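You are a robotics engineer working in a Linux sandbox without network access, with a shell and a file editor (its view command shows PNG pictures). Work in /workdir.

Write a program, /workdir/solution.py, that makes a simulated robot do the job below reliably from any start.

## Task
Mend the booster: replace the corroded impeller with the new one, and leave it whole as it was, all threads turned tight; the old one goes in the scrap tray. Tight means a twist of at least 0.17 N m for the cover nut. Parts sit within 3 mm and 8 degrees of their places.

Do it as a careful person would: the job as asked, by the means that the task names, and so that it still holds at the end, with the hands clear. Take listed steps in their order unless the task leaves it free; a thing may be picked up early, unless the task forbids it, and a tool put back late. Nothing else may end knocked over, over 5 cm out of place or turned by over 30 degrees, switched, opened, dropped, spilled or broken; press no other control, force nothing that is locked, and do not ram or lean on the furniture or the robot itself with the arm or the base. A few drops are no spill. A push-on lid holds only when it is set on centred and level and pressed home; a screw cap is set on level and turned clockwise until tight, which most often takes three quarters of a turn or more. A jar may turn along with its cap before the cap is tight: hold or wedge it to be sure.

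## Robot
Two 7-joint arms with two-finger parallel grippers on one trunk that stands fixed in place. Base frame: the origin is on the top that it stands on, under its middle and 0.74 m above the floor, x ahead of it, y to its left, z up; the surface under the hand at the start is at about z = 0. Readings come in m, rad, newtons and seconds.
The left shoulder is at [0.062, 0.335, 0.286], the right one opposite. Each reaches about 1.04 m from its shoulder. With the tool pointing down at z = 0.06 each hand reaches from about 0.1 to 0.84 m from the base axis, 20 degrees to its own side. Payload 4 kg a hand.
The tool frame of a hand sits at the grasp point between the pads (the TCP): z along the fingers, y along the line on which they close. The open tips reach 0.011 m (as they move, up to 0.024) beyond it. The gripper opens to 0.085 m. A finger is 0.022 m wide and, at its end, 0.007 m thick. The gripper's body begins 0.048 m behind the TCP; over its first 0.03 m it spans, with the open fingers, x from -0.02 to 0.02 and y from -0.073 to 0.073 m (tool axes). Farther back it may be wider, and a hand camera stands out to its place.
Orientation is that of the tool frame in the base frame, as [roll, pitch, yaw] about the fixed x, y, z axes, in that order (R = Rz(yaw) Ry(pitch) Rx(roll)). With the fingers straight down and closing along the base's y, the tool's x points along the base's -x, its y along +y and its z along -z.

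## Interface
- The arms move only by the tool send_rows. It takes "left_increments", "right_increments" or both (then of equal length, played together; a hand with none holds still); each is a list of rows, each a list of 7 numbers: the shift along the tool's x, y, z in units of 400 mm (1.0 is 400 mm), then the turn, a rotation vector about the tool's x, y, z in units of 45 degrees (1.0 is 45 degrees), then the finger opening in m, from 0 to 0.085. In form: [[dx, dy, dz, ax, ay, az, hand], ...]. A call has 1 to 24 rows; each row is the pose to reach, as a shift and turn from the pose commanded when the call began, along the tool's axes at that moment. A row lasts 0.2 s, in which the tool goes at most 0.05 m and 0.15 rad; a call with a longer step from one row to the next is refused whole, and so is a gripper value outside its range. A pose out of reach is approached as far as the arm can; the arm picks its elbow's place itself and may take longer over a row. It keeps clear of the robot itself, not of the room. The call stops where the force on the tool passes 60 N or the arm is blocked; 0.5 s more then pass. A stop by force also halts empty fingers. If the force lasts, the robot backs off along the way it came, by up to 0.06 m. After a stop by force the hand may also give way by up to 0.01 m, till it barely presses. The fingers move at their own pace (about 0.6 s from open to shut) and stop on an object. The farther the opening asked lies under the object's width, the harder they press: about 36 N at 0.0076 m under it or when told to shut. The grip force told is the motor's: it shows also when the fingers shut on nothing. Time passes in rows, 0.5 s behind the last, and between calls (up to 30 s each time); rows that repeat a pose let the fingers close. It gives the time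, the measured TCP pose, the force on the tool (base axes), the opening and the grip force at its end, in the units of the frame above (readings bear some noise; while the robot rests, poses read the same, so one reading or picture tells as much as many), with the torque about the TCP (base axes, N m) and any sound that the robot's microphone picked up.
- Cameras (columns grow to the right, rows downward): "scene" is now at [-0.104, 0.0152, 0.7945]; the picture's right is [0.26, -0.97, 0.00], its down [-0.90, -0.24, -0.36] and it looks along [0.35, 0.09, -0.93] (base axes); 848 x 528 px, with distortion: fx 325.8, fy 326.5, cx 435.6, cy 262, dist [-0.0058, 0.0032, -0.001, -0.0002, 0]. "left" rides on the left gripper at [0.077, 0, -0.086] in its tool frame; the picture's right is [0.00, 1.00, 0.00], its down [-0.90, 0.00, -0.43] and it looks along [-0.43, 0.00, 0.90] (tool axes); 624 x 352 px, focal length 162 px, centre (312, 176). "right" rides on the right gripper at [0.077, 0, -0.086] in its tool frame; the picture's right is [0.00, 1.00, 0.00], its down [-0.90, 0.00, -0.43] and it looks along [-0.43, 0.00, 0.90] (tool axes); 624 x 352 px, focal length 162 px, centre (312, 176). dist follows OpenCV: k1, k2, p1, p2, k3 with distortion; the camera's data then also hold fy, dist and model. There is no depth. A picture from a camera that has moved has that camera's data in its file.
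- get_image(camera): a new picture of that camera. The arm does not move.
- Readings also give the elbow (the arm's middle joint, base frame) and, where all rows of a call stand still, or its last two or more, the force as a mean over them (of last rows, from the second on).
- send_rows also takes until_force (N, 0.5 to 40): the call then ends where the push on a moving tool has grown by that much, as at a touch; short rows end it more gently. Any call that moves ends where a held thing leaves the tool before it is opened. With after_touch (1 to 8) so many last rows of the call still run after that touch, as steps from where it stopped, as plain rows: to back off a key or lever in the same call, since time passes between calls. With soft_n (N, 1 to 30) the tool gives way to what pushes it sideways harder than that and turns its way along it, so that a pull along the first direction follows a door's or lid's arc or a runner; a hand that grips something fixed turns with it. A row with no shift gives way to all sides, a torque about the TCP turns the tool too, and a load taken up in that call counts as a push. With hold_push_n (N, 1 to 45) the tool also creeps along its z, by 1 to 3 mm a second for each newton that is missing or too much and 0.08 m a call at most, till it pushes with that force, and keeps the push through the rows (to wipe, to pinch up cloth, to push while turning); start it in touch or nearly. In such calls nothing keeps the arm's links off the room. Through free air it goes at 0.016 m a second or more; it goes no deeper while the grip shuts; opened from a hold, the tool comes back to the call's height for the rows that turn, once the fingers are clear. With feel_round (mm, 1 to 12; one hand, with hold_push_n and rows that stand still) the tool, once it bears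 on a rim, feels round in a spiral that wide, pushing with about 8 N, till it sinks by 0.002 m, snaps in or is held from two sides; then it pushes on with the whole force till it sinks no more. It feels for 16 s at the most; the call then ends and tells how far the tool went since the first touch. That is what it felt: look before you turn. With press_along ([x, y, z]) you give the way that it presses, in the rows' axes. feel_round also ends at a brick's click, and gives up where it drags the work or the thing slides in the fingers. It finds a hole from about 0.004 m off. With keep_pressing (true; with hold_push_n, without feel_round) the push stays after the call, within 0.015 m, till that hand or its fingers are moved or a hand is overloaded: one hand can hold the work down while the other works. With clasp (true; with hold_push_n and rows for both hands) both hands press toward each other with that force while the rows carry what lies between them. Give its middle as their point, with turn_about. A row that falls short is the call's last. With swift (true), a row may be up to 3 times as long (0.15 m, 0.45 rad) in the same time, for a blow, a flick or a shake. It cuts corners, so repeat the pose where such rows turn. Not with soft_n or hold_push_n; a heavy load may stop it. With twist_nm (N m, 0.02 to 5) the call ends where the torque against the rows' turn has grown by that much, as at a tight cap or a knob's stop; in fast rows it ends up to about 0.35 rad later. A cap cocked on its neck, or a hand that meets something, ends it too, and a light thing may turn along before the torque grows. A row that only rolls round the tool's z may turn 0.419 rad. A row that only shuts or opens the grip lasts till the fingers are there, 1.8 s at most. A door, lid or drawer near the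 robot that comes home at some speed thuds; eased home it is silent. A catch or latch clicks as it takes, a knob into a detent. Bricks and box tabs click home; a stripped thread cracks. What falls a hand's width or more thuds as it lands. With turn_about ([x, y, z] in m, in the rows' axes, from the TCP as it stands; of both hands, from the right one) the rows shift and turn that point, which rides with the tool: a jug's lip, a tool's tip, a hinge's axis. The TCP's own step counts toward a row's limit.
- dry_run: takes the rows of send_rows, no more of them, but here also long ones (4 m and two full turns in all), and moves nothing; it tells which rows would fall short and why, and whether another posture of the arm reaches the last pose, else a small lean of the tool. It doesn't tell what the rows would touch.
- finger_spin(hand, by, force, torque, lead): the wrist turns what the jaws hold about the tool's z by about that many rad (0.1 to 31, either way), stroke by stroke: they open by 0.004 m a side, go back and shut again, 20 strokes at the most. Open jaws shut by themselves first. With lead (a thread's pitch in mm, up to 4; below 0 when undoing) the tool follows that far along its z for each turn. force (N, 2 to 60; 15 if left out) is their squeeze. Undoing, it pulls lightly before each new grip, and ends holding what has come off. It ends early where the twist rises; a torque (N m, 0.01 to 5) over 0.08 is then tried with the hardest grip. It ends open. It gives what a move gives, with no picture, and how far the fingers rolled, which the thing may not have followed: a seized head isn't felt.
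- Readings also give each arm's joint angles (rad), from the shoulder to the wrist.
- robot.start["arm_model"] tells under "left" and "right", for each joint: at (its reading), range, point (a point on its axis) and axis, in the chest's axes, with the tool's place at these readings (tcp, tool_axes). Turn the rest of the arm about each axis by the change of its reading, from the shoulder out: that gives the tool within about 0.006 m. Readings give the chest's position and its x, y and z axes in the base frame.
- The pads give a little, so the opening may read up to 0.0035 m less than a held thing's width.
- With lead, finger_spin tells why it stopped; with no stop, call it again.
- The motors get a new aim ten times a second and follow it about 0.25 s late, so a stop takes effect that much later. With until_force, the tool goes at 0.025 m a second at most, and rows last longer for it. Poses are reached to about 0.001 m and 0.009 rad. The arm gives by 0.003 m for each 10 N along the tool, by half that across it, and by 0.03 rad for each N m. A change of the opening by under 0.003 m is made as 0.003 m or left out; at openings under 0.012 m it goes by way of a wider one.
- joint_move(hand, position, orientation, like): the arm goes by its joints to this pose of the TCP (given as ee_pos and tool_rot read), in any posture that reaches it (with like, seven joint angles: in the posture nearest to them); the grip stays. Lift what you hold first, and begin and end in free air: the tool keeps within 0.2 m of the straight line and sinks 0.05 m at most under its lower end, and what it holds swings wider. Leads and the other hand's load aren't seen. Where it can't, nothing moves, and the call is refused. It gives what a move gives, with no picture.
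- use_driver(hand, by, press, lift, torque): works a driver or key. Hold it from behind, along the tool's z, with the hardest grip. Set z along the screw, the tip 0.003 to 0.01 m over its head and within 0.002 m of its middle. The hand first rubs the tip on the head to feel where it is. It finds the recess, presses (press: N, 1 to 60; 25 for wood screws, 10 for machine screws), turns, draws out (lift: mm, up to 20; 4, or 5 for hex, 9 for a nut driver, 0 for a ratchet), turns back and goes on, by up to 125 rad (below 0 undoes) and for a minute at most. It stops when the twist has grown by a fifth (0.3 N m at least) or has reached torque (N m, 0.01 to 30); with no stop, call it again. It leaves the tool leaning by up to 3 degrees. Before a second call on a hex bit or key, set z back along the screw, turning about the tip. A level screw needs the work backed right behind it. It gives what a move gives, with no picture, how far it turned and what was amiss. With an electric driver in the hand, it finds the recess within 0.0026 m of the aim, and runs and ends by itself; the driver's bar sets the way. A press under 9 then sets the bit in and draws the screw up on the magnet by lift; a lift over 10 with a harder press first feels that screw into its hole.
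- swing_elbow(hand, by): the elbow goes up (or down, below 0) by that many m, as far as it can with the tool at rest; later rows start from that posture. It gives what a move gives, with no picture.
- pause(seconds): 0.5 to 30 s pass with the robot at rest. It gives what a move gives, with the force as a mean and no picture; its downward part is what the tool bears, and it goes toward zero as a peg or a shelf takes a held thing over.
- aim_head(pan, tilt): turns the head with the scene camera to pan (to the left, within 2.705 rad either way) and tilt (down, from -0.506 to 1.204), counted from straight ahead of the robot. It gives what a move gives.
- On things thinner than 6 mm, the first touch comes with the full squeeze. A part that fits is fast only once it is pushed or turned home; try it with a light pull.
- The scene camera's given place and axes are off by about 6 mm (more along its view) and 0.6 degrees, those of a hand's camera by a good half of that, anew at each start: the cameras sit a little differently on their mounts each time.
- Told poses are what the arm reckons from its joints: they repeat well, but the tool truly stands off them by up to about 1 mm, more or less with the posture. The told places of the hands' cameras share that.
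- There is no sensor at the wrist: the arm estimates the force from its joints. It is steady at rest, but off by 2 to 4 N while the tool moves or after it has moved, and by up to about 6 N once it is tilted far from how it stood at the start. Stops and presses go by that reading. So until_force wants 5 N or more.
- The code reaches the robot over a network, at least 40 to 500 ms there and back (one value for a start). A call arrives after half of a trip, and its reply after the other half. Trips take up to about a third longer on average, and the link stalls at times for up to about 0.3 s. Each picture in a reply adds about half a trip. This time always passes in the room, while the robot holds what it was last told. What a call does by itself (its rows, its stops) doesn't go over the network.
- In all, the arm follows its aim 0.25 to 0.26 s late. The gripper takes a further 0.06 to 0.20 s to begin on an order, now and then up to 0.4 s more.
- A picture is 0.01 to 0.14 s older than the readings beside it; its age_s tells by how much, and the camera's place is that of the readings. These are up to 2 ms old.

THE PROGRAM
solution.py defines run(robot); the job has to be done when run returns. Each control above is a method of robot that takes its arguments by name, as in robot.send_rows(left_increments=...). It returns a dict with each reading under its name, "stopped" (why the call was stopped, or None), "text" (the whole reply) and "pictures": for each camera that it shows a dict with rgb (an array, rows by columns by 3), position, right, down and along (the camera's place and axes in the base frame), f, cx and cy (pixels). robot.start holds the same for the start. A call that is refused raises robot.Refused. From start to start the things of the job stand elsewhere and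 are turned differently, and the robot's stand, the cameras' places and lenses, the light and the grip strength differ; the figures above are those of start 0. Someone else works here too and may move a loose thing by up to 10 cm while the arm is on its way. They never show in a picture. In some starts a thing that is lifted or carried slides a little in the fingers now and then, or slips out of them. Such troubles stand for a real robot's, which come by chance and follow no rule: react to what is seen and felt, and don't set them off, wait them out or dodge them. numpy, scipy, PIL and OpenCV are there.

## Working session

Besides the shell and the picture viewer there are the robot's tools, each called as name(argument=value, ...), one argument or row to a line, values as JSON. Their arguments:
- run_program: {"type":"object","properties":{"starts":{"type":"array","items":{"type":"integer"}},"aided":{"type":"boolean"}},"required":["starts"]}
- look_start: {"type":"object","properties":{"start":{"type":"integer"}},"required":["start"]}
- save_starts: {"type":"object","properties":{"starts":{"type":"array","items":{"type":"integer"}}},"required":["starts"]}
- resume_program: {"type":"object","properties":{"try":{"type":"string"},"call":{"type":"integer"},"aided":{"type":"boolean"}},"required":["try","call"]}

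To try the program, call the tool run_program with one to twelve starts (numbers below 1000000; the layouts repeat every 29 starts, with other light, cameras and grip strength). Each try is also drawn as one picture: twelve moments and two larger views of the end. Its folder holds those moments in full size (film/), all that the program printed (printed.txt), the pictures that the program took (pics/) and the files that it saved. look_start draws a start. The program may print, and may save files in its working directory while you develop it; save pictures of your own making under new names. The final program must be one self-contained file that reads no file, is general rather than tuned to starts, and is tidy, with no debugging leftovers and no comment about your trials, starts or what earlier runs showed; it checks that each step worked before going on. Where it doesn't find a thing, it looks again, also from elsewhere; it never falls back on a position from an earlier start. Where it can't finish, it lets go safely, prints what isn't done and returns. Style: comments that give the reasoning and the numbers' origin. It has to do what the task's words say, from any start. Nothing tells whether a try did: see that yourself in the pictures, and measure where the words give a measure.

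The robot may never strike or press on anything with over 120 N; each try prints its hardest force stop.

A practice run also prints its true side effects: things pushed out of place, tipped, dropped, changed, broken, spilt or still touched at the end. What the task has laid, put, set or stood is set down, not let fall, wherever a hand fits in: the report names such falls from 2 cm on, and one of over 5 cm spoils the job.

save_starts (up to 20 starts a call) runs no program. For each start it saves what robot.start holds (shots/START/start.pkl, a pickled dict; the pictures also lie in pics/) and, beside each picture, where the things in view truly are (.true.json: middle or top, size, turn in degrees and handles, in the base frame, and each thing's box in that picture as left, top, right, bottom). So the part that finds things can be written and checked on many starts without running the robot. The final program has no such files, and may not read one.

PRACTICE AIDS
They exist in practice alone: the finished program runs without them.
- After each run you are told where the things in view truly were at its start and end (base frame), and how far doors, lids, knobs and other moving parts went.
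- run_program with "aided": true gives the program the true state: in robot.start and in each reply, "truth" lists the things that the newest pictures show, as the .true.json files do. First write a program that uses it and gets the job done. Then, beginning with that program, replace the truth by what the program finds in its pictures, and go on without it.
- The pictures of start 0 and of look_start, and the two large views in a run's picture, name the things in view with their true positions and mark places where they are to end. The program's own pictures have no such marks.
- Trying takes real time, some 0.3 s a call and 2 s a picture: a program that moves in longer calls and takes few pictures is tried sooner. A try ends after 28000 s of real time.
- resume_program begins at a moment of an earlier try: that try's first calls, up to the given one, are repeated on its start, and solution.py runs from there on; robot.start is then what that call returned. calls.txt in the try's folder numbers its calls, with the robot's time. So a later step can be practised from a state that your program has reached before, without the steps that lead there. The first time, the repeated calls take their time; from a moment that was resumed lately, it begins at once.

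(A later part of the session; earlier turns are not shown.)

```bash
cd /workdir; mkdir -p v; cat > mont.py <<'E'
import cv2,numpy as np,sys
def mont(files,cols,out,scale=1.0,labels=None):
    ims=[cv2.imread(f) if isinstance(f,str) else f for f in files]
    ims=[cv2.resize(i,None,fx=scale,fy=scale,interpolation=cv2.INTER_CUBIC if scale>1 else cv2.INTER_AREA) for i in ims]
    h=max(i.shape[0] for i in ims);w=max(i.shape[1] for i in ims)
    rows=(len(ims)+cols-1)//cols
    M=np.zeros((rows*h,cols*w,3),np.uint8)
    for k,i in enumerate(ims):
        r,c=divmod(k,cols)
        i=i.copy()
        if labels: cv2.putText(i,str(labels[k]),(3,14),0,0.5,(0,255,255),1)
        M[r*h:r*h+i.shape[0],c*w:c*w+i.shape[1]]=i
    cv2.imwrite(out,M)
E
python3 -c "
from mont import *
for k,ss in enumerate([[1,4,5,6],[9,16,20,21]]):
    mont([f'shots/{s}/pics/000_scene.png' for s in ss],2,f'v/m{k}.png',1,ss)
"
```

```text
(no output)
```

View /workdir/v/m0.png

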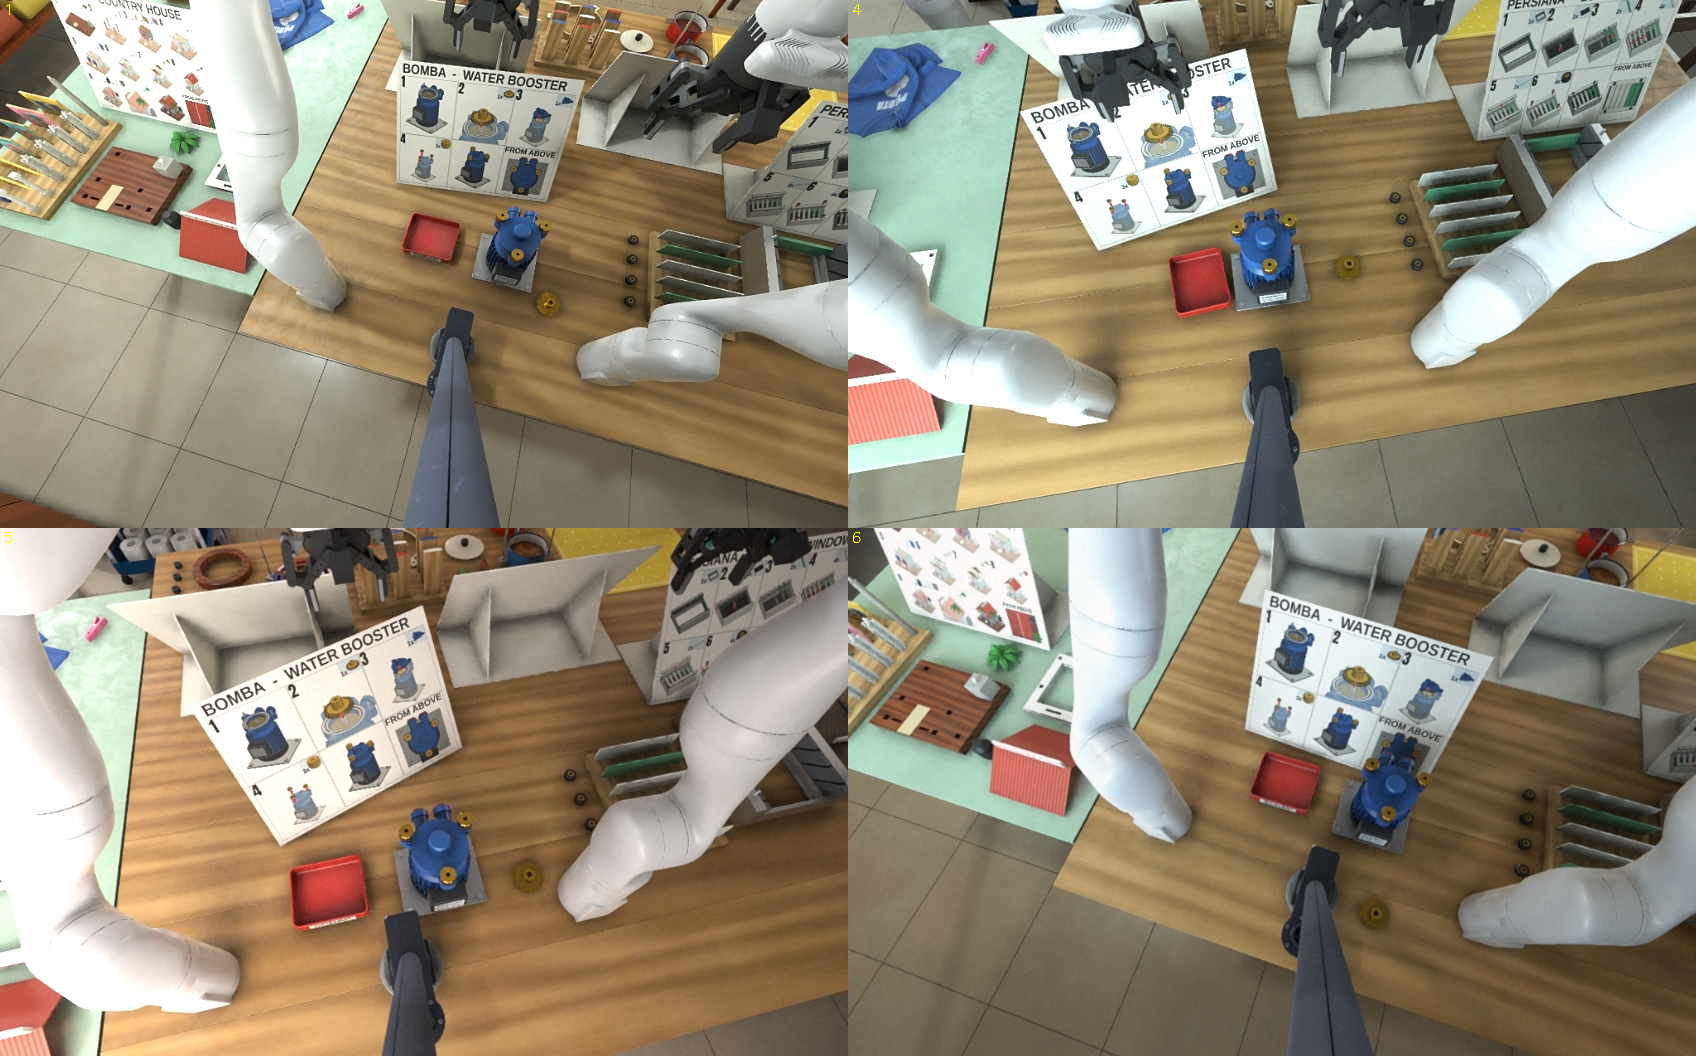

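View /workdir/v/m1.png

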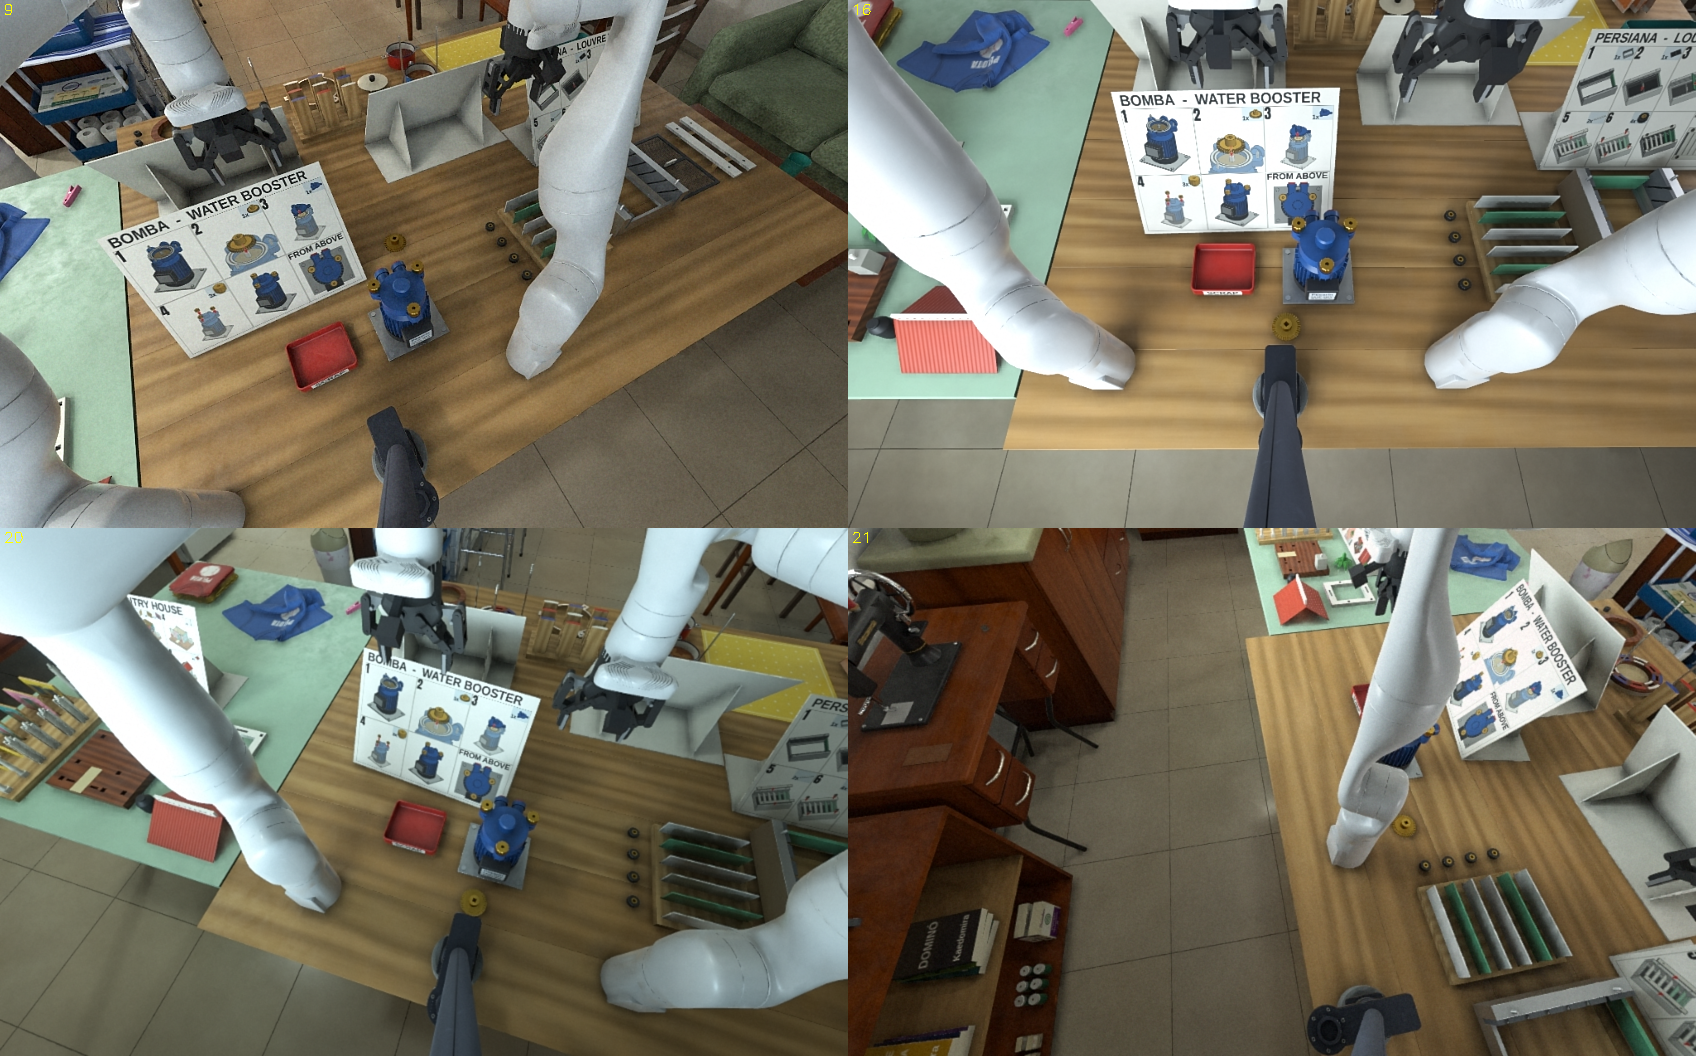

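```bash
cd /workdir; python3 -c "
import cv2
i=cv2.imread('shots/5/pics/000_scene.png')[70:330,180:560]
cv2.imwrite('v/a.png',cv2.resize(i,None,fx=4,fy=4,interpolation=cv2.INTER_CUBIC))
from mont import *
ss=[2,4,11,12,20,25]
mont([f'shots/{s}/pics/000_{c}.png' for s in ss for c in ['left','right']][:9],3,f'v/m0.png',1)
"
```

```text
(no output)
```

View /workdir/v/a.png

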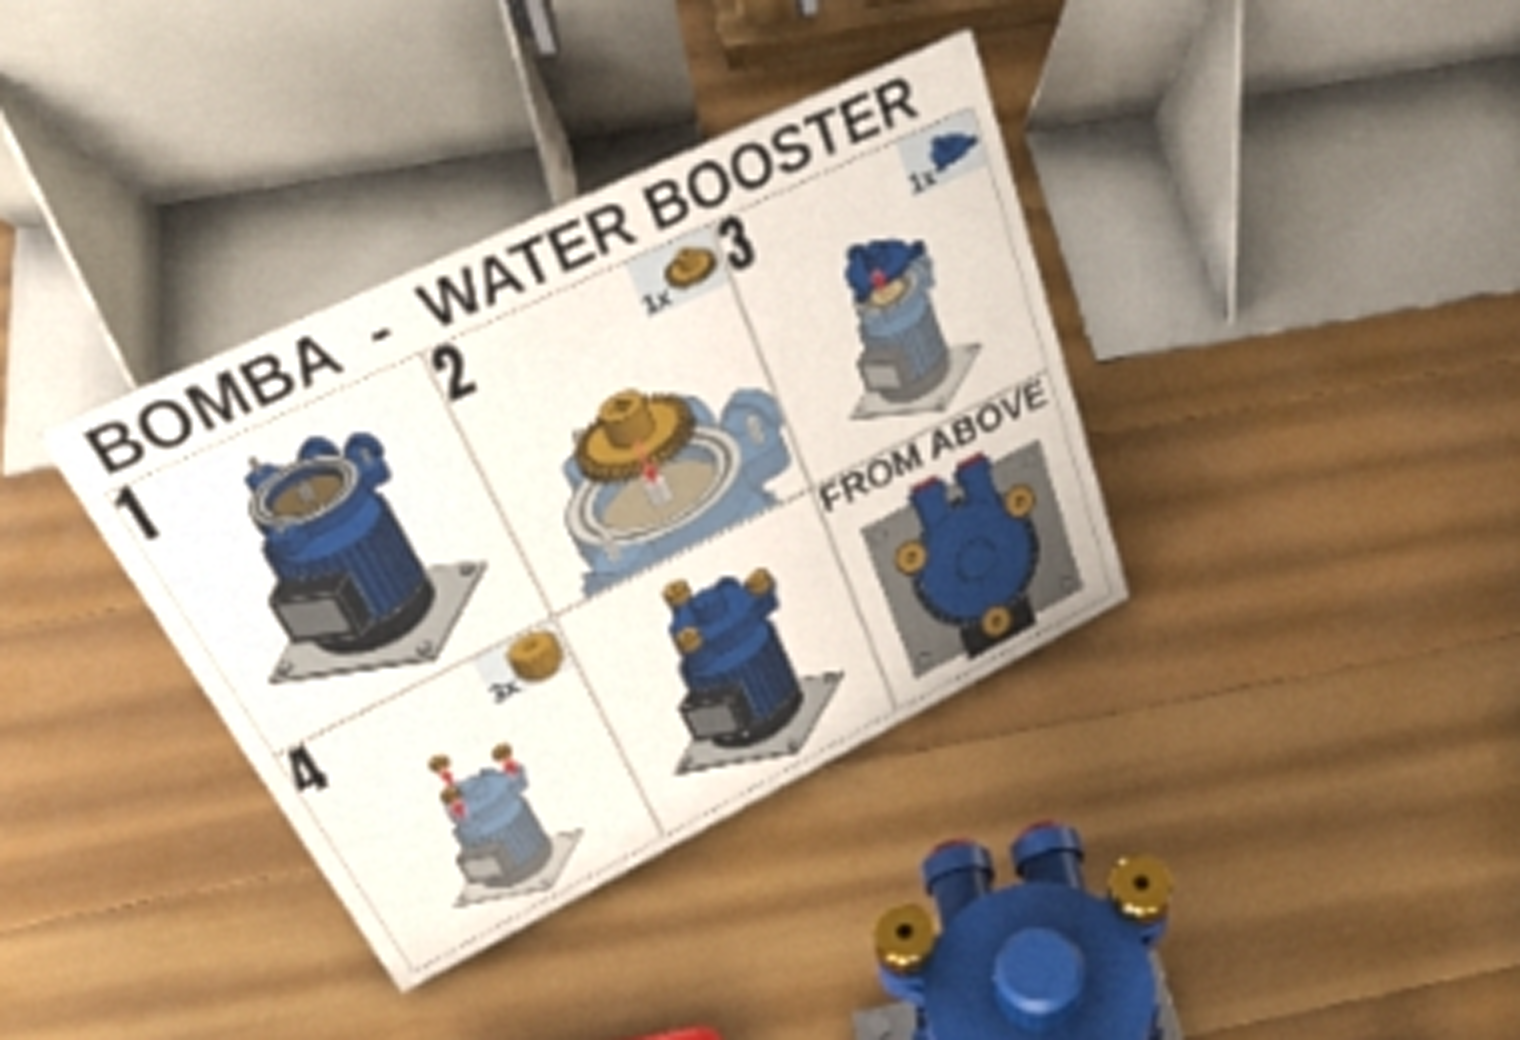

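View /workdir/v/m0.png

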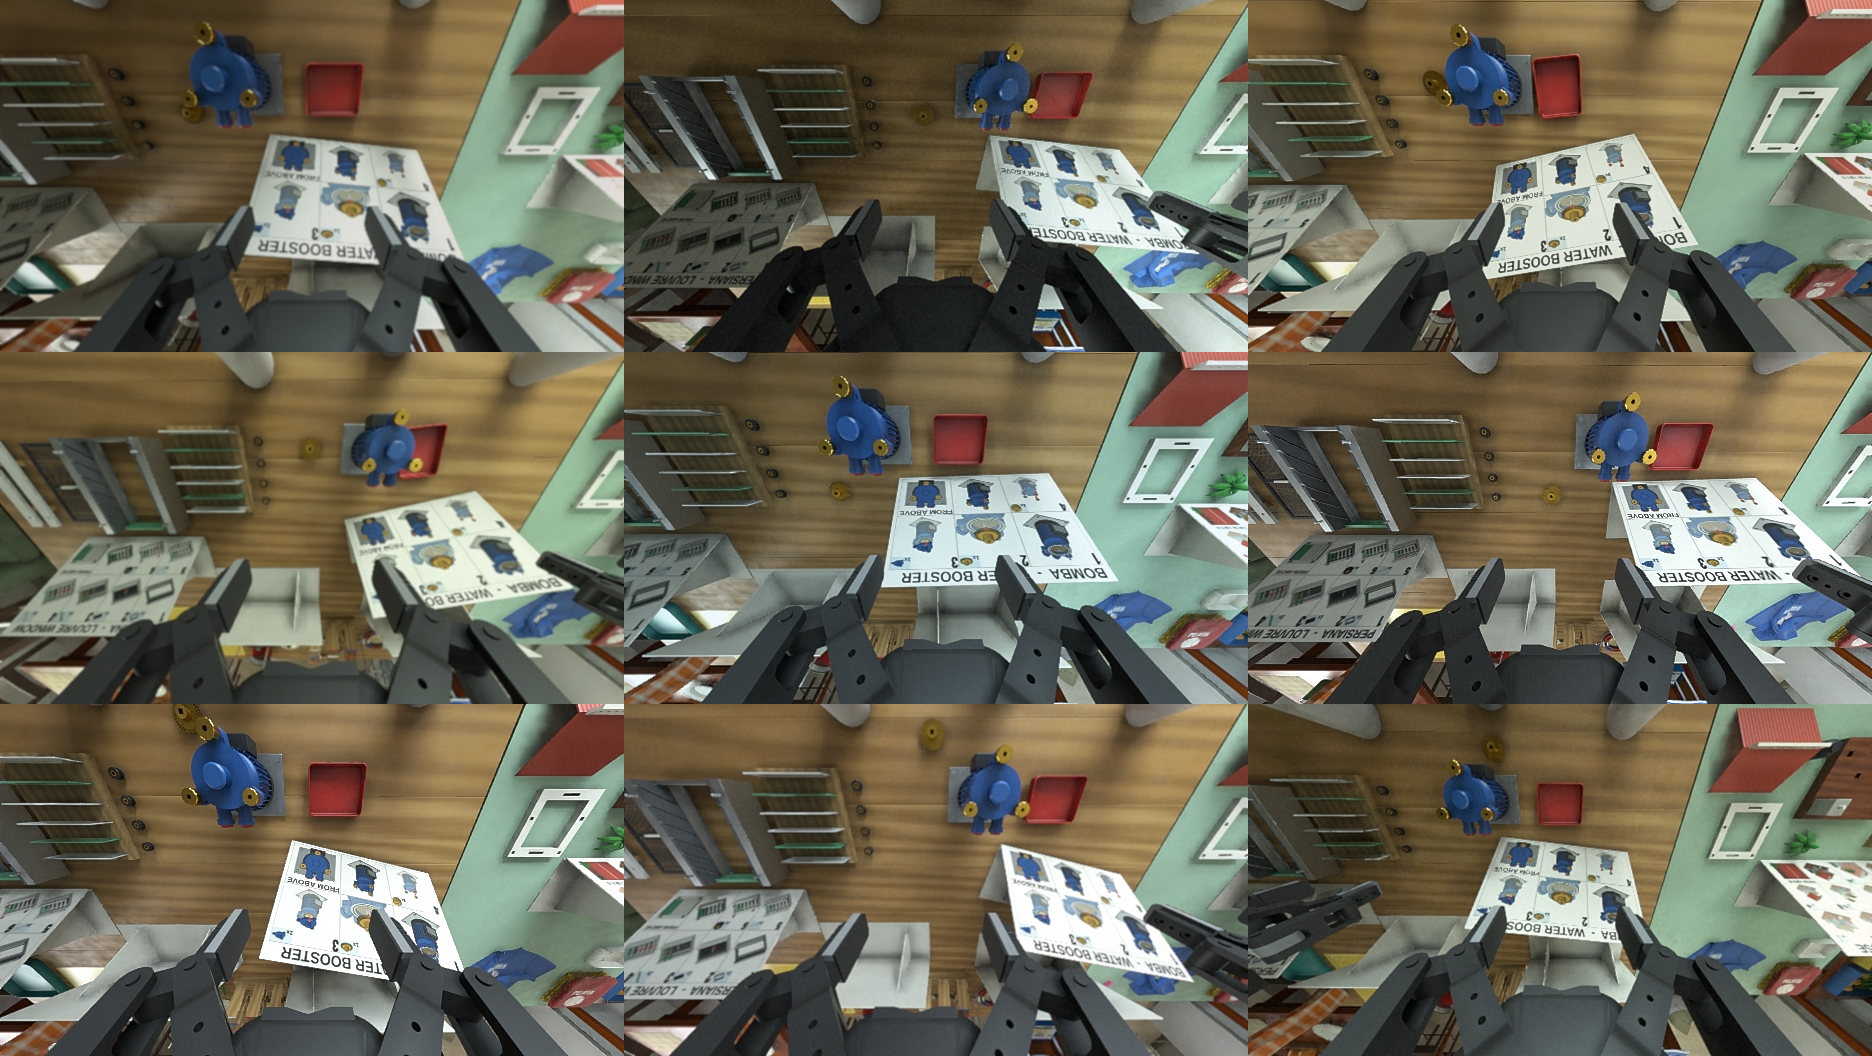

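```bash
cd /workdir; cat > lib0.py <<'E'
import numpy as np, cv2, pickle
from scipy.spatial.transform import Rotation as Rot
def down(psi, lean=0.0):
    c,s=np.cos(psi),np.sin(psi)
    R=np.array([[c,s,0],[s,-c,0],[0,0,-1.]])
    return R@Rot.from_rotvec([0,lean,0]).as_matrix()
class Arm:
    def __init__(s,robot,side):
        s.r=robot;s.side=side;s.take(robot.start);s.grip=min(0.085,s.width)
        s.cp,s.cR=s.p.copy(),s.R.copy()
    def take(s,rep):
        s.rep=rep
        s.p=np.array(rep[s.side+'_ee_pos']);s.R=Rot.from_euler('xyz',rep[s.side+'_tool_rot']).as_matrix()
        s.width=rep[s.side+'_grip_width'];s.F=np.array(rep[s.side+'_contact_force']);s.q=np.array(rep[s.side+'_joint angles'])
    def rows(s,p,R,grip,step=0.04,astep=0.13,n=None):
        d=s.cR.T@(np.array(p)-s.cp);w=Rot.from_matrix(s.cR.T@R).as_rotvec()
        n=n or int(max(1,np.ceil(np.linalg.norm(d)/step),np.ceil(np.linalg.norm(w)/astep)))
        return [list(d*k/n/0.4)+list(w*k/n/(np.pi/4))+[grip] for k in range(1,n+1)]
    def go(s,p,R=None,grip=None,step=0.04,astep=0.13,v=False,**kw):
        R=s.cR if R is None else R
        if grip is not None: s.grip=grip
        while True:
            rows=s.rows(p,R,s.grip,step,astep)
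            part=rows[:24]
            rep=s.r.send_rows(**{s.side+'_increments':part},**kw)
            s.take(rep)
            l=np.array(part[-1])
            s.cp=s.cp+s.cR@(l[:3]*0.4);s.cR=s.cR@Rot.from_rotvec(l[3:6]*np.pi/4).as_matrix()
            if v: print(rep['text'])
            print('go',s.side,np.round(s.cp,4),'->',s.p,'rot err',np.round(Rot.from_matrix(s.cR.T@s.R).as_rotvec(),4),'F',s.F,'w',s.width,'q',s.q,'t',rep['clock'],rep['stopped'],list(rep['pictures']))
            if rep['stopped'] or np.linalg.norm(s.cp-s.p)>0.004:
                s.cp,s.cR=s.p.copy(),s.R.copy();return rep
            if len(rows)<=24: return rep
    def pic(s,cam=None):
        rep=s.r.get_image(camera=cam or s.side)
        return rep
E
cat > main.py <<'E'
def run(robot):
    print([a for a in dir(robot) if not a.startswith('_')])
    R=Arm(robot,'right');L=Arm(robot,'left')
    T={t['name']:t for t in robot.start['truth']}
    c=np.mean([t['centre'] for t in robot.start['truth'] if t['name']=='cover nut'],axis=0)
    imp=np.array(T['new impeller']['centre'])
    L.go([0.35,0.35,0.42],v=True)
    R.go([c[0],c[1],0.32],down(np.pi));rep=R.pic();print(rep['text'],rep.keys())
    R.go([c[0],c[1],0.22],down(np.pi));R.pic()
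    R.go([c[0],c[1],0.22],down(np.pi/2));R.pic()
    R.go([c[0],c[1],0.22],down(0));R.pic()
    R.go([c[0],c[1],0.22],down(-np.pi/2));R.pic()
    R.go([c[0],c[1],0.3],down(-np.pi/2))
    R.go([imp[0],imp[1],0.3],down(0));R.pic()
    R.go([imp[0],imp[1],0.1],down(0));R.pic()
    R.go([imp[0],imp[1],0.05],down(0));R.pic()
    R.go([imp[0]-0.04,imp[1],0.04],down(0));R.pic()
    R.go([imp[0],imp[1],0.35],down(0))
    R.go([0.32,0.05,0.28],down(np.pi,-0.0));R.pic()
    R.pic('scene')
E
cat lib0.py main.py > solution.py
```

```text
(no output)
```

run_program(
  starts=[3],
  aided=true,
)

```text
start 3: the program ran to its end; ended at 41 s after 25 calls; force stops 0; side effects: none; picture: runs/003_start3/film.png
truly, at the start (base frame, m): new impeller middle [0.269, -0.274, 0.012], turned -157.0 degrees; pump cover middle [0.239, -0.03, 0.166], turned -90.0 degrees; cover nut middle [0.277, -0.077, 0.167], turned -90.0 degrees; cover nut middle [0.277, 0.017, 0.167], turned -90.0 degrees; cover nut middle [0.196, -0.03, 0.167], turned -90.0 degrees; booster scrap top [0.26, 0.17, 0.004], turned -90.0 degrees; leaflet middle [0.489, 0.126, 0.133], turned -101.0 degrees; thumb nut middle [0.396, -0.342, 0.008], turned -90.0 degrees; thumb nut middle [0.339, -0.342, 0.008], turned -90.0 degrees; scrap tray middle [0.26, 0.17, 0.014], turned -90.0 degrees; thumb nut middle [0.282, -0.342, 0.008], turned -90.0 degrees; thumb nut middle [0.225, -0.342, 0.008], turned -90.0 degrees; white slat middle [0.415, -0.485, 0.033], turned -90.0 degrees; green slat middle [0.373, -0.485, 0.033], turned -90.0 degrees; white slat middle [0.331, -0.485, 0.033], turned -90.0 degrees; white slat middle [0.289, -0.485, 0.033], turned -90.0 degrees
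truly, at the end (base frame, m): new impeller middle [0.269, -0.274, 0.012], turned -157.0 degrees; pump cover middle [0.239, -0.03, 0.166], turned -90.0 degrees; cover nut middle [0.277, -0.077, 0.167], turned -90.0 degrees; cover nut middle [0.277, 0.017, 0.167], turned -90.0 degrees; cover nut middle [0.196, -0.03, 0.167], turned -90.0 degrees; booster scrap top [0.26, 0.17, 0.004], turned -90.0 degrees; leaflet middle [0.489, 0.126, 0.133], turned -101.0 degrees; scrap tray middle [0.26, 0.17, 0.014], turned -90.0 degrees
[ 0.25 -0.03  0.32] -> [ 0.2497 -0.0293  0.32  ] rot err [0.0036 0.     0.0016] F [ 0.4 -1.3 -0.4] w 0.0852 q [ 0.18   0.244 -1.028  1.663  0.213  1.358  1.901] t 5.8 None []
taken dict_keys(['stopped', 'text', 'taken', 'truth', 'pictures'])
go right [ 0.25 -0.03  0.22] -> [ 0.2501 -0.0294  0.2205] rot err [0.0016 0.002  0.0016] F [-1.6  0.2  1.4] w 0.0852 q [ 0.267  0.361 -0.96   1.892  0.335  1.063  1.775] t 7.2 None []
go right [ 0.25 -0.03  0.22] -> [ 0.25   -0.03    0.2205] rot err [-0.0016 -0.      0.0028] F [ 0.4 -0.2 -0.2] w 0.0852 q [ 0.527  0.265 -0.588  1.904  0.171  1.023  0.379] t 10.9 None []
go right [ 0.25 -0.03  0.22] -> [ 0.2498 -0.0298  0.22  ] rot err [-0.0006 -0.      0.002 ] F [-0.6 -0.5  0. ] w 0.0852 q [ 0.757  0.23  -0.297  1.911  0.08   1.011 -1.093] t 14.3 None []
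go right [ 0.25 -0.03  0.22] -> [ 0.2503 -0.0298  0.2202] rot err [ 0.0016 -0.002   0.0012] F [ 0.  -0.5  0.1] w 0.0852 q [ 0.963  0.215 -0.047  1.918  0.014  1.007 -2.588] t 17.8 None []
go right [ 0.25 -0.03  0.3 ] -> [ 0.2498 -0.03    0.3   ] rot err [ 0.0016 -0.003  -0.0018] F [ 0.4 -0.7 -1.4] w 0.0852 q [ 0.96   0.129 -0.051  1.744  0.007  1.265 -2.58 ] t 19.1 None []
go right [ 0.269 -0.274  0.3  ] -> [ 0.2684 -0.2739  0.2998] rot err [-0.0016  0.     -0.002 ] F [-0.1  0.2  0.8] w 0.0852 q [ 0.707 -0.232  0.344  2.07   0.082  1.29  -0.393] t 22.4 None []
go right [ 0.269 -0.274  0.1  ] -> [ 0.2688 -0.2734  0.0998] rot err [-0.0036 -0.002   0.002 ] F [0.1 0.  0.7] w 0.0852 q [ 0.634  0.222  0.438  2.522 -0.216  0.431 -0.009] t 24.2 None []
go right [ 0.269 -0.274  0.05 ] -> [ 0.2706 -0.2736  0.0593] rot err [ 0.0016 -0.005   0.001 ] F [-0.7 -1.3  1.4] w 0.0852 q [-0.618  1.037 -1.499  2.531  1.292  1.1   -1.826] t 30.2 None []
go right [ 0.229 -0.274  0.04 ] -> [ 0.2694 -0.2733  0.0582] rot err [ 0.0004 -0.005   0.001 ] F [-0.4 -0.8  0.6] w 0.0852 q [-0.613  1.037 -1.496  2.534  1.297  1.098 -1.834] t 31.2 None []
go right [ 0.269 -0.274  0.35 ] -> [ 0.2698 -0.2727  0.3499] rot err [-0.0016 -0.007  -0.001 ] F [ 1.2  0.2 -0.1] w 0.0852 q [-0.979  0.747 -2.271  1.89   0.55   1.759 -1.332] t 33.8 None []
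go right [0.318  0.037  0.2828] -> [0.3191 0.0378 0.2812] rot err [ 0.0036  0.002  -0.0031] F [ 0.4 -0.4 -0.6] w 0.0852 q [ 0.246  0.981 -1.735  1.466  0.986  1.768  1.199] t 39.4 None []
go right [0.32 0.05 0.28] -> [0.3207 0.0514 0.2786] rot err [ 0.0016  0.004  -0.0036] F [-0.9 -1.   0.1] w 0.0852 q [ 0.278  0.974 -1.688  1.429  0.981  1.749  1.347] t 40.2 None []
```

```bash
cd /workdir; ls runs/003_start3 runs/003_start3/pics; head -40 runs/003_start3/printed.txt; cat runs/003_start3/calls.txt | cut -c1-200; python3 -c "
from mont import *
import glob
f=sorted(glob.glob('runs/003_start3/pics/*right.png'))
mont(f[1:7],2,'v/m0.png',1.5)
mont(f[7:],2,'v/m1.png',1.5)
"
```

```text
runs/003_start3:
calls.txt
film
film.png
pics
printed.txt
solution.py

runs/003_start3/pics:
000_left.json
000_left.png
000_right.json
000_right.png
000_scene.json
000_scene.png
004_right.json
004_right.png
006_right.json
006_right.png
009_right.json
009_right.png
011_right.json
011_right.png
014_right.json
014_right.png
017_right.json
017_right.png
020_right.json
020_right.png
023_right.json
023_right.png
025_right.json
025_right.png
030_right.json
030_right.png
031_scene.json
031_scene.png
['Refused', 'start']
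clock: 3.7
left_ee_pos: [0.3495, 0.3495, 0.4204]
left_tool_rot: [-3.141, -0.002, 3.141]
left_contact_force: [-0.1, -1.2, -0.2]
left_wrist_torque: [0.16, 0.02, -0.13]
left_grip_width: 0.0852
left_grasp_force: 0.1
left_joint angles: [1.051, -0.148, 0.958, 1.573, 0.12, 1.656, 3.056]
left_elbow: [0.039, 0.3839, 0.703]
right_ee_pos: [0.4074, -0.2117, 0.3567]
right_tool_rot: [3.14, 0.0, 3.142]
right_contact_force: [0.1, 0.3, 0.2]
right_wrist_torque: [-0.06, 0.0, 0.01]
right_grip_width: 0.0852
right_grasp_force: 0.1
right_joint angles: [-0.396, 0.222, -0.902, 1.536, 0.173, 1.468, 2.63]
right_elbow: [0.138, -0.371, 0.697]
left joints allow a turn about the tool's z of: [0.873, -6.109]
chest position: [0.0001, -0.0001, 0.2859]
chest axes: [[1.0, 0.0, 0.0], [0.0, 1.0, 0.0], [0.0, 0.0, 1.0]]
head pan, tilt: [-0.267, 1.141]
go left [0.35 0.35 0.42] -> [0.3495 0.3495 0.4204] rot err [-0.     0.002 -0.   ] F [-0.1 -1.2 -0.2] w 0.0852 q [ 1.051 -0.148  0.958  1.573  0.12   1.656  3.056] t 3.7 None []
go right [ 0.25 -0.03  0.32] -> [ 0.2497 -0.0293  0.32  ] rot err [0.0036 0.     0.0016] F [ 0.4 -1.3 -0.4] w 0.0852 q [ 0.18   0.244 -1.028  1.663  0.213  1.358  1.901] t 5.8 None []
taken dict_keys(['stopped', 'text', 'taken', 'truth', 'pictures'])
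go right [ 0.25 -0.03  0.22] -> [ 0.2501 -0.0294  0.2205] rot err [0.0016 0.002  0.0016] F [-1.6  0.2  1.4] w 0.0852 q [ 0.267  0.361 -0.96   1.892  0.335  1.063  1.775] t 7.2 None []
go right [ 0.25 -0.03  0.22] -> [ 0.25   -0.03    0.2205] rot err [-0.0016 -0.      0.0028] F [ 0.4 -0.2 -0.2] w 0.0852 q [ 0.527  0.265 -0.588  1.904  0.171  1.023  0.379] t 10.9 None []
go right [ 0.25 -0.03  0.22] -> [ 0.2498 -0.0298  0.22  ] rot err [-0.0006 -0.      0.002 ] F [-0.6 -0.5  0. ] w 0.0852 q [ 0.757  0.23  -0.297  1.911  0.08   1.011 -1.093] t 14.3 None []
go right [ 0.25 -0.03  0.22] -> [ 0.2503 -0.0298  0.2202] rot err [ 0.0016 -0.002   0.0012] F [ 0.  -0.5  0.1] w 0.0852 q [ 0.963  0.215 -0.047  1.918  0.014  1.007 -2.588] t 17.8 None []
go right [ 0.25 -0.03  0.3 ] -> [ 0.2498 -0.03    0.3   ] rot err [ 0.0016 -0.003  -0.0018] F [ 0.4 -0.7 -1.4] w 0.0852 q [ 0.96   0.129 -0.051  1.744  0.007  1.265 -2.58 ] t 19.1 None []
go right [ 0.269 -0.274  0.3  ] -> [ 0.2684 -0.2739  0.2998] rot err [-0.0016  0.     -0.002 ] F [-0.1  0.2  0.8] w 0.0852 q [ 0.707 -0.232  0.344  2.07   0.082  1.29  -0.393] t 22.4 None []
go right [ 0.269 -0.274  0.1  ] -> [ 0.2688 -0.2734  0.0998] rot err [-0.0036 -0.002   0.002 ] F [0.1 0.  0.7] w 0.0852 q [ 0.634  0.222  0.438  2.522 -0.216  0.431 -0.009] t 24.2 None []
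go right [ 0.269 -0.274  0.05 ] -> [ 0.2706 -0.2736  0.0593] rot err [ 0.0016 -0.005   0.001 ] F [-0.7 -1.3  1.4] w 0.0852 q [-0.618  1.037 -1.499  2.531  1.292  1.1   -1.826] t 30.2 None []
go right [ 0.229 -0.274  0.04 ] -> [ 0.2694 -0.2733  0.0582] rot err [ 0.0004 -0.005   0.001 ] F [-0.4 -0.8  0.6] w 0.0852 q [-0.613  1.037 -1.496  2.534  1.297  1.098 -1.834] t 31.2 None []
go right [ 0.269 -0.274  0.35 ] -> [ 0.2698 -0.2727  0.3499] rot err [-0.0016 -0.007  -0.001 ] F [ 1.2  0.2 -0.1] w 0.0852 q [-0.979  0.747 -2.271  1.89   0.55   1.759 -1.332] t 33.8 None []
go right [0.318  0.037  0.2828] -> [0.3191 0.0378 0.2812] rot err [ 0.0036  0.002  -0.0031] F [ 0.4 -0.4 -0.6] w 0.0852 q [ 0.246  0.981 -1.735  1.466  0.986  1.768  1.199] t 39.4 None []
go right [0.32 0.05 0.28] -> [0.3207 0.0514 0.2786] rot err [ 0.0016  0.004  -0.0036] F [-0.9 -1.   0.1] w 0.0852 q [ 0.278  0.974 -1.688  1.429  0.981  1.749  1.347] t 40.2 None []
1 3.7 s send_rows
2 5.8 s send_rows
3 5.9 s get_image
4 7.2 s send_rows
5 7.4 s get_image
6 10.9 s send_rows
7 11.0 s get_image
8 14.3 s send_rows
9 14.5 s get_image
10 17.8 s send_rows
11 17.9 s get_image
12 19.1 s send_rows
13 22.4 s send_rows
14 22.5 s get_image
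15 24.2 s send_rows
16 24.4 s get_image
17 30.2 s send_rows
18 30.3 s get_image
19 31.2 s send_rows
20 31.4 s get_image
21 33.8 s send_rows
22 39.4 s send_rows
23 40.2 s send_rows
24 40.4 s get_image
25 40.6 s get_image
```

View /workdir/v/m0.png

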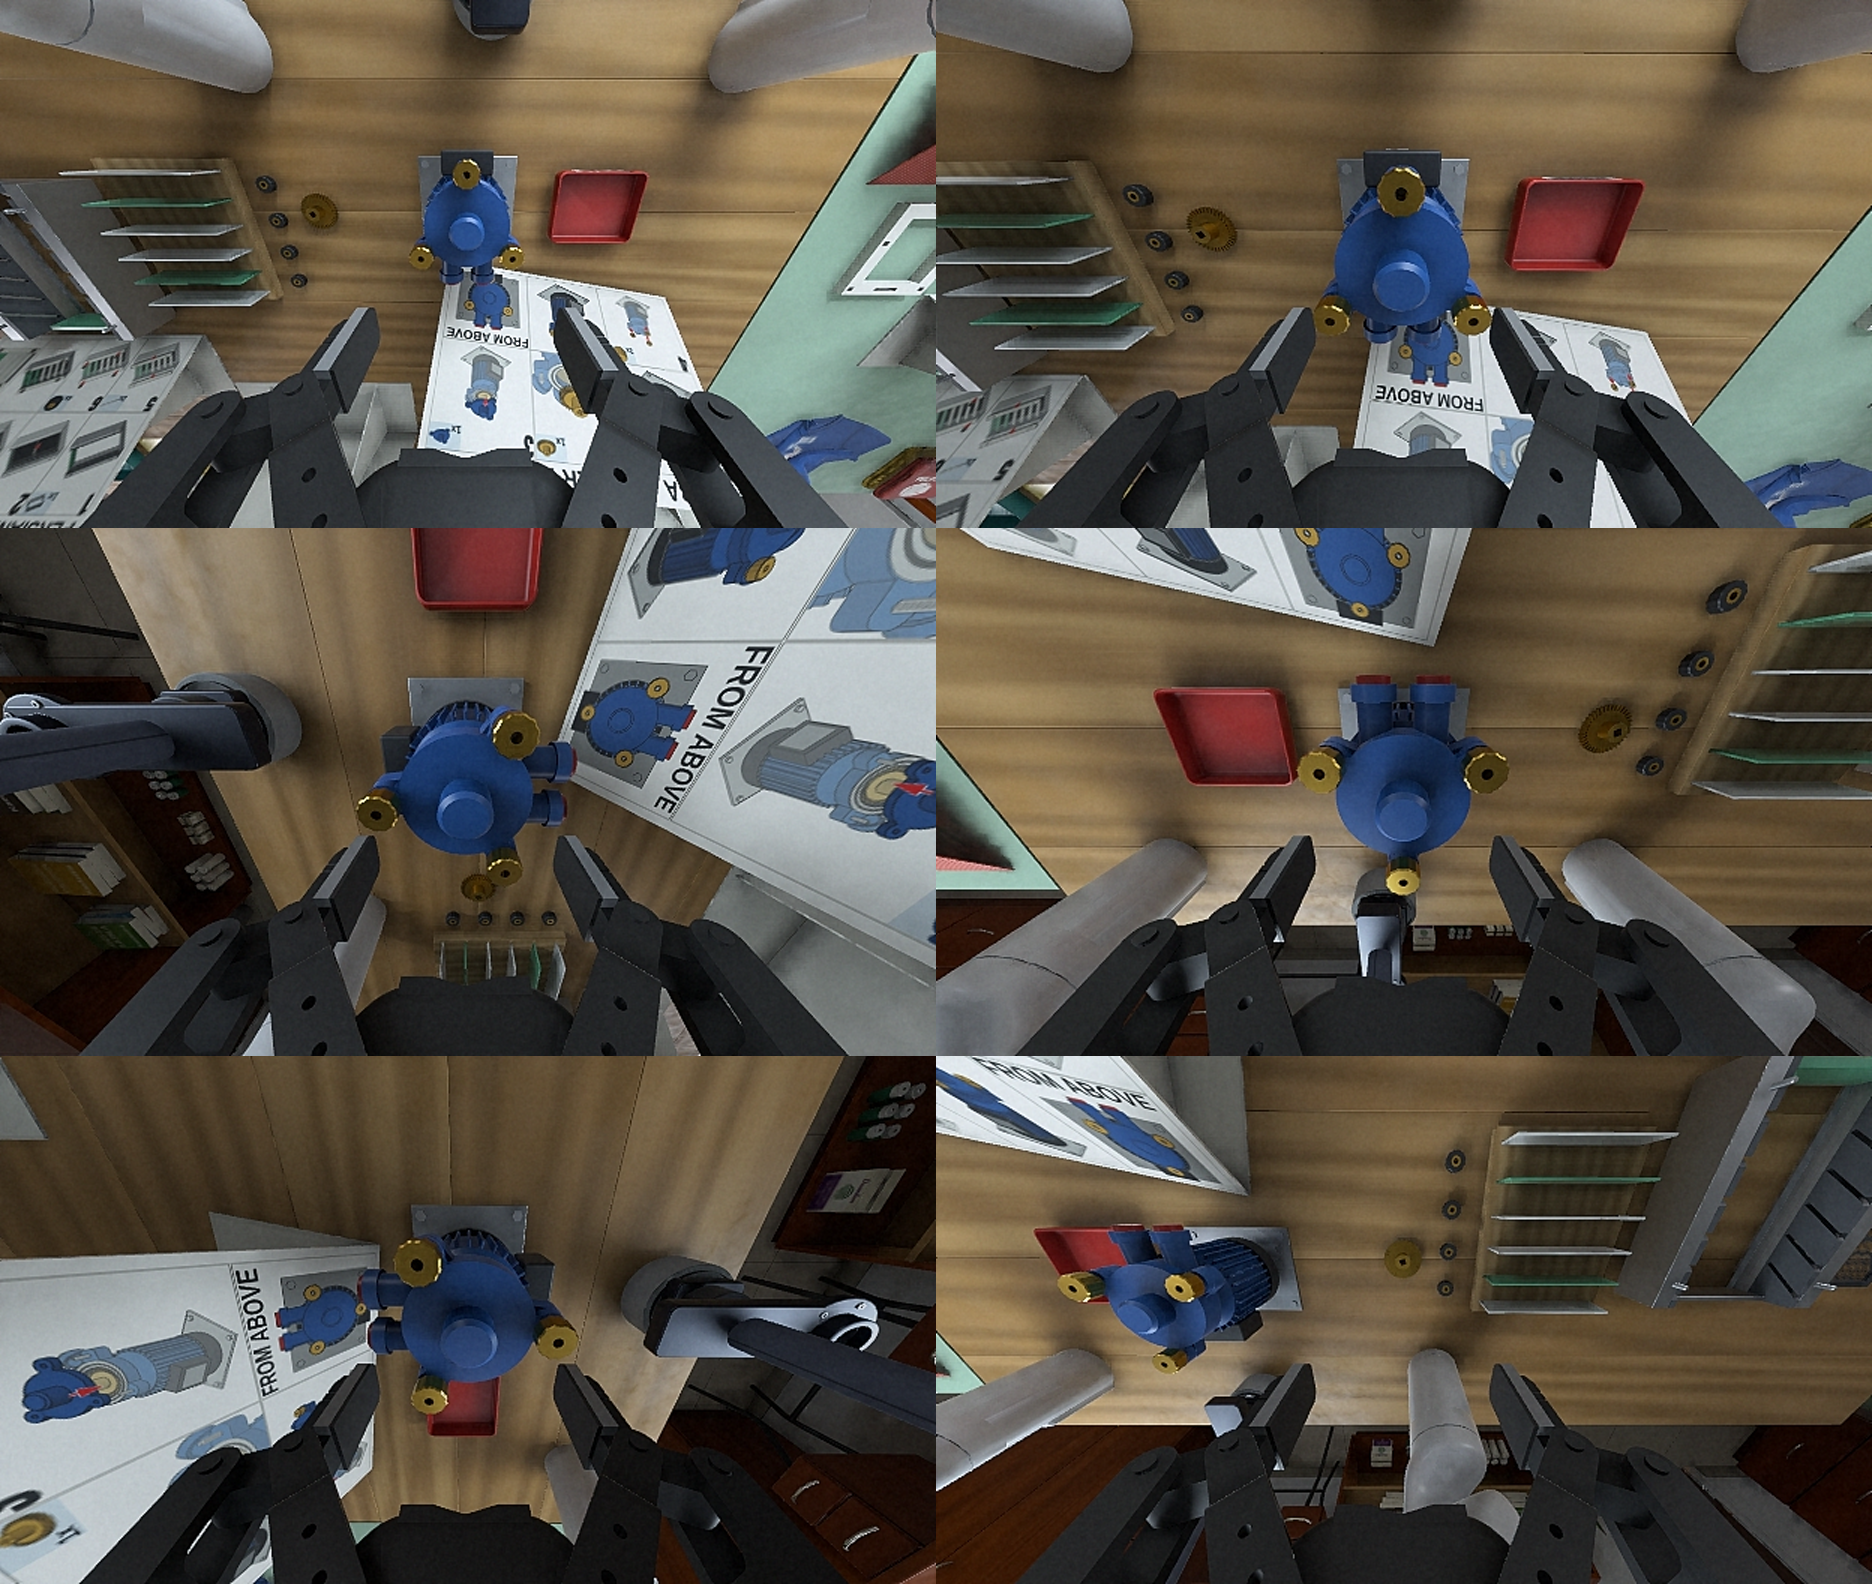

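View /workdir/v/m1.png

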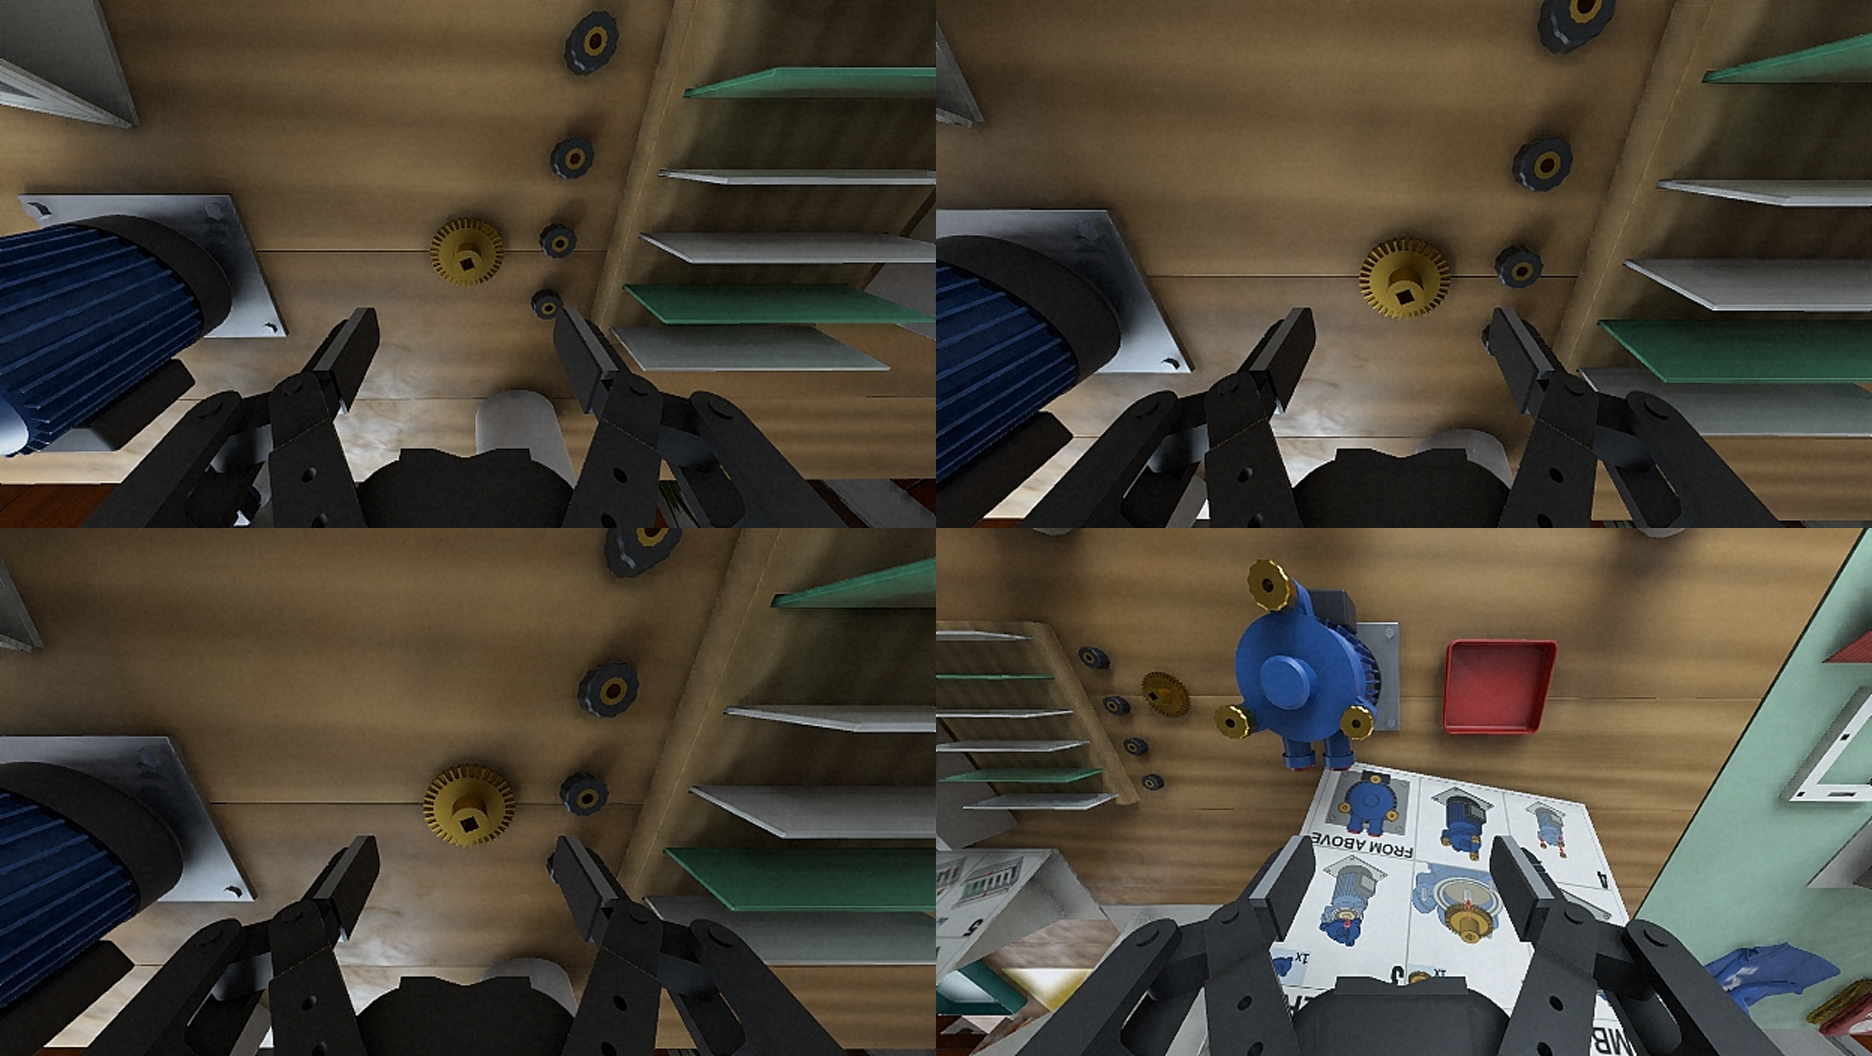

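```bash
cd /workdir; cat > main.py <<'E'
def short(rep,side='right'):
    return ' | '.join(l for l in rep['text'].split('\n') if not l.startswith(('left' if side=='right' else 'right','chest','head')))
def run(robot):
    R=Arm(robot,'right');L=Arm(robot,'left')
    T={t['name']:t for t in robot.start['truth']}
    nuts=[np.array(t['centre']) for t in robot.start['truth'] if t['name']=='cover nut']
    L.go([0.35,0.35,0.42])
    n=nuts[0]
    R.go([n[0],n[1],0.25],down(np.pi/2),0.04);R.pic()
    R.go([n[0],n[1],0.189]);R.pic()
    for k in range(5):
        rep=robot.finger_spin(hand='right',by=-6.3,lead=-1.5)
        print(short(rep),[k for k in rep if not k.startswith(('left','right'))]);R.take(rep)
        rep=R.pic();print([(t['centre'],t['yaw'],t['tilt']) for t in rep['truth'] if t['name']=='cover nut'])
        if 'come off' in R.rep['text'] or R.rep['right_grasp_force']>5: break
E
cat lib0.py main.py > solution.py
```

```text
(no output)
```

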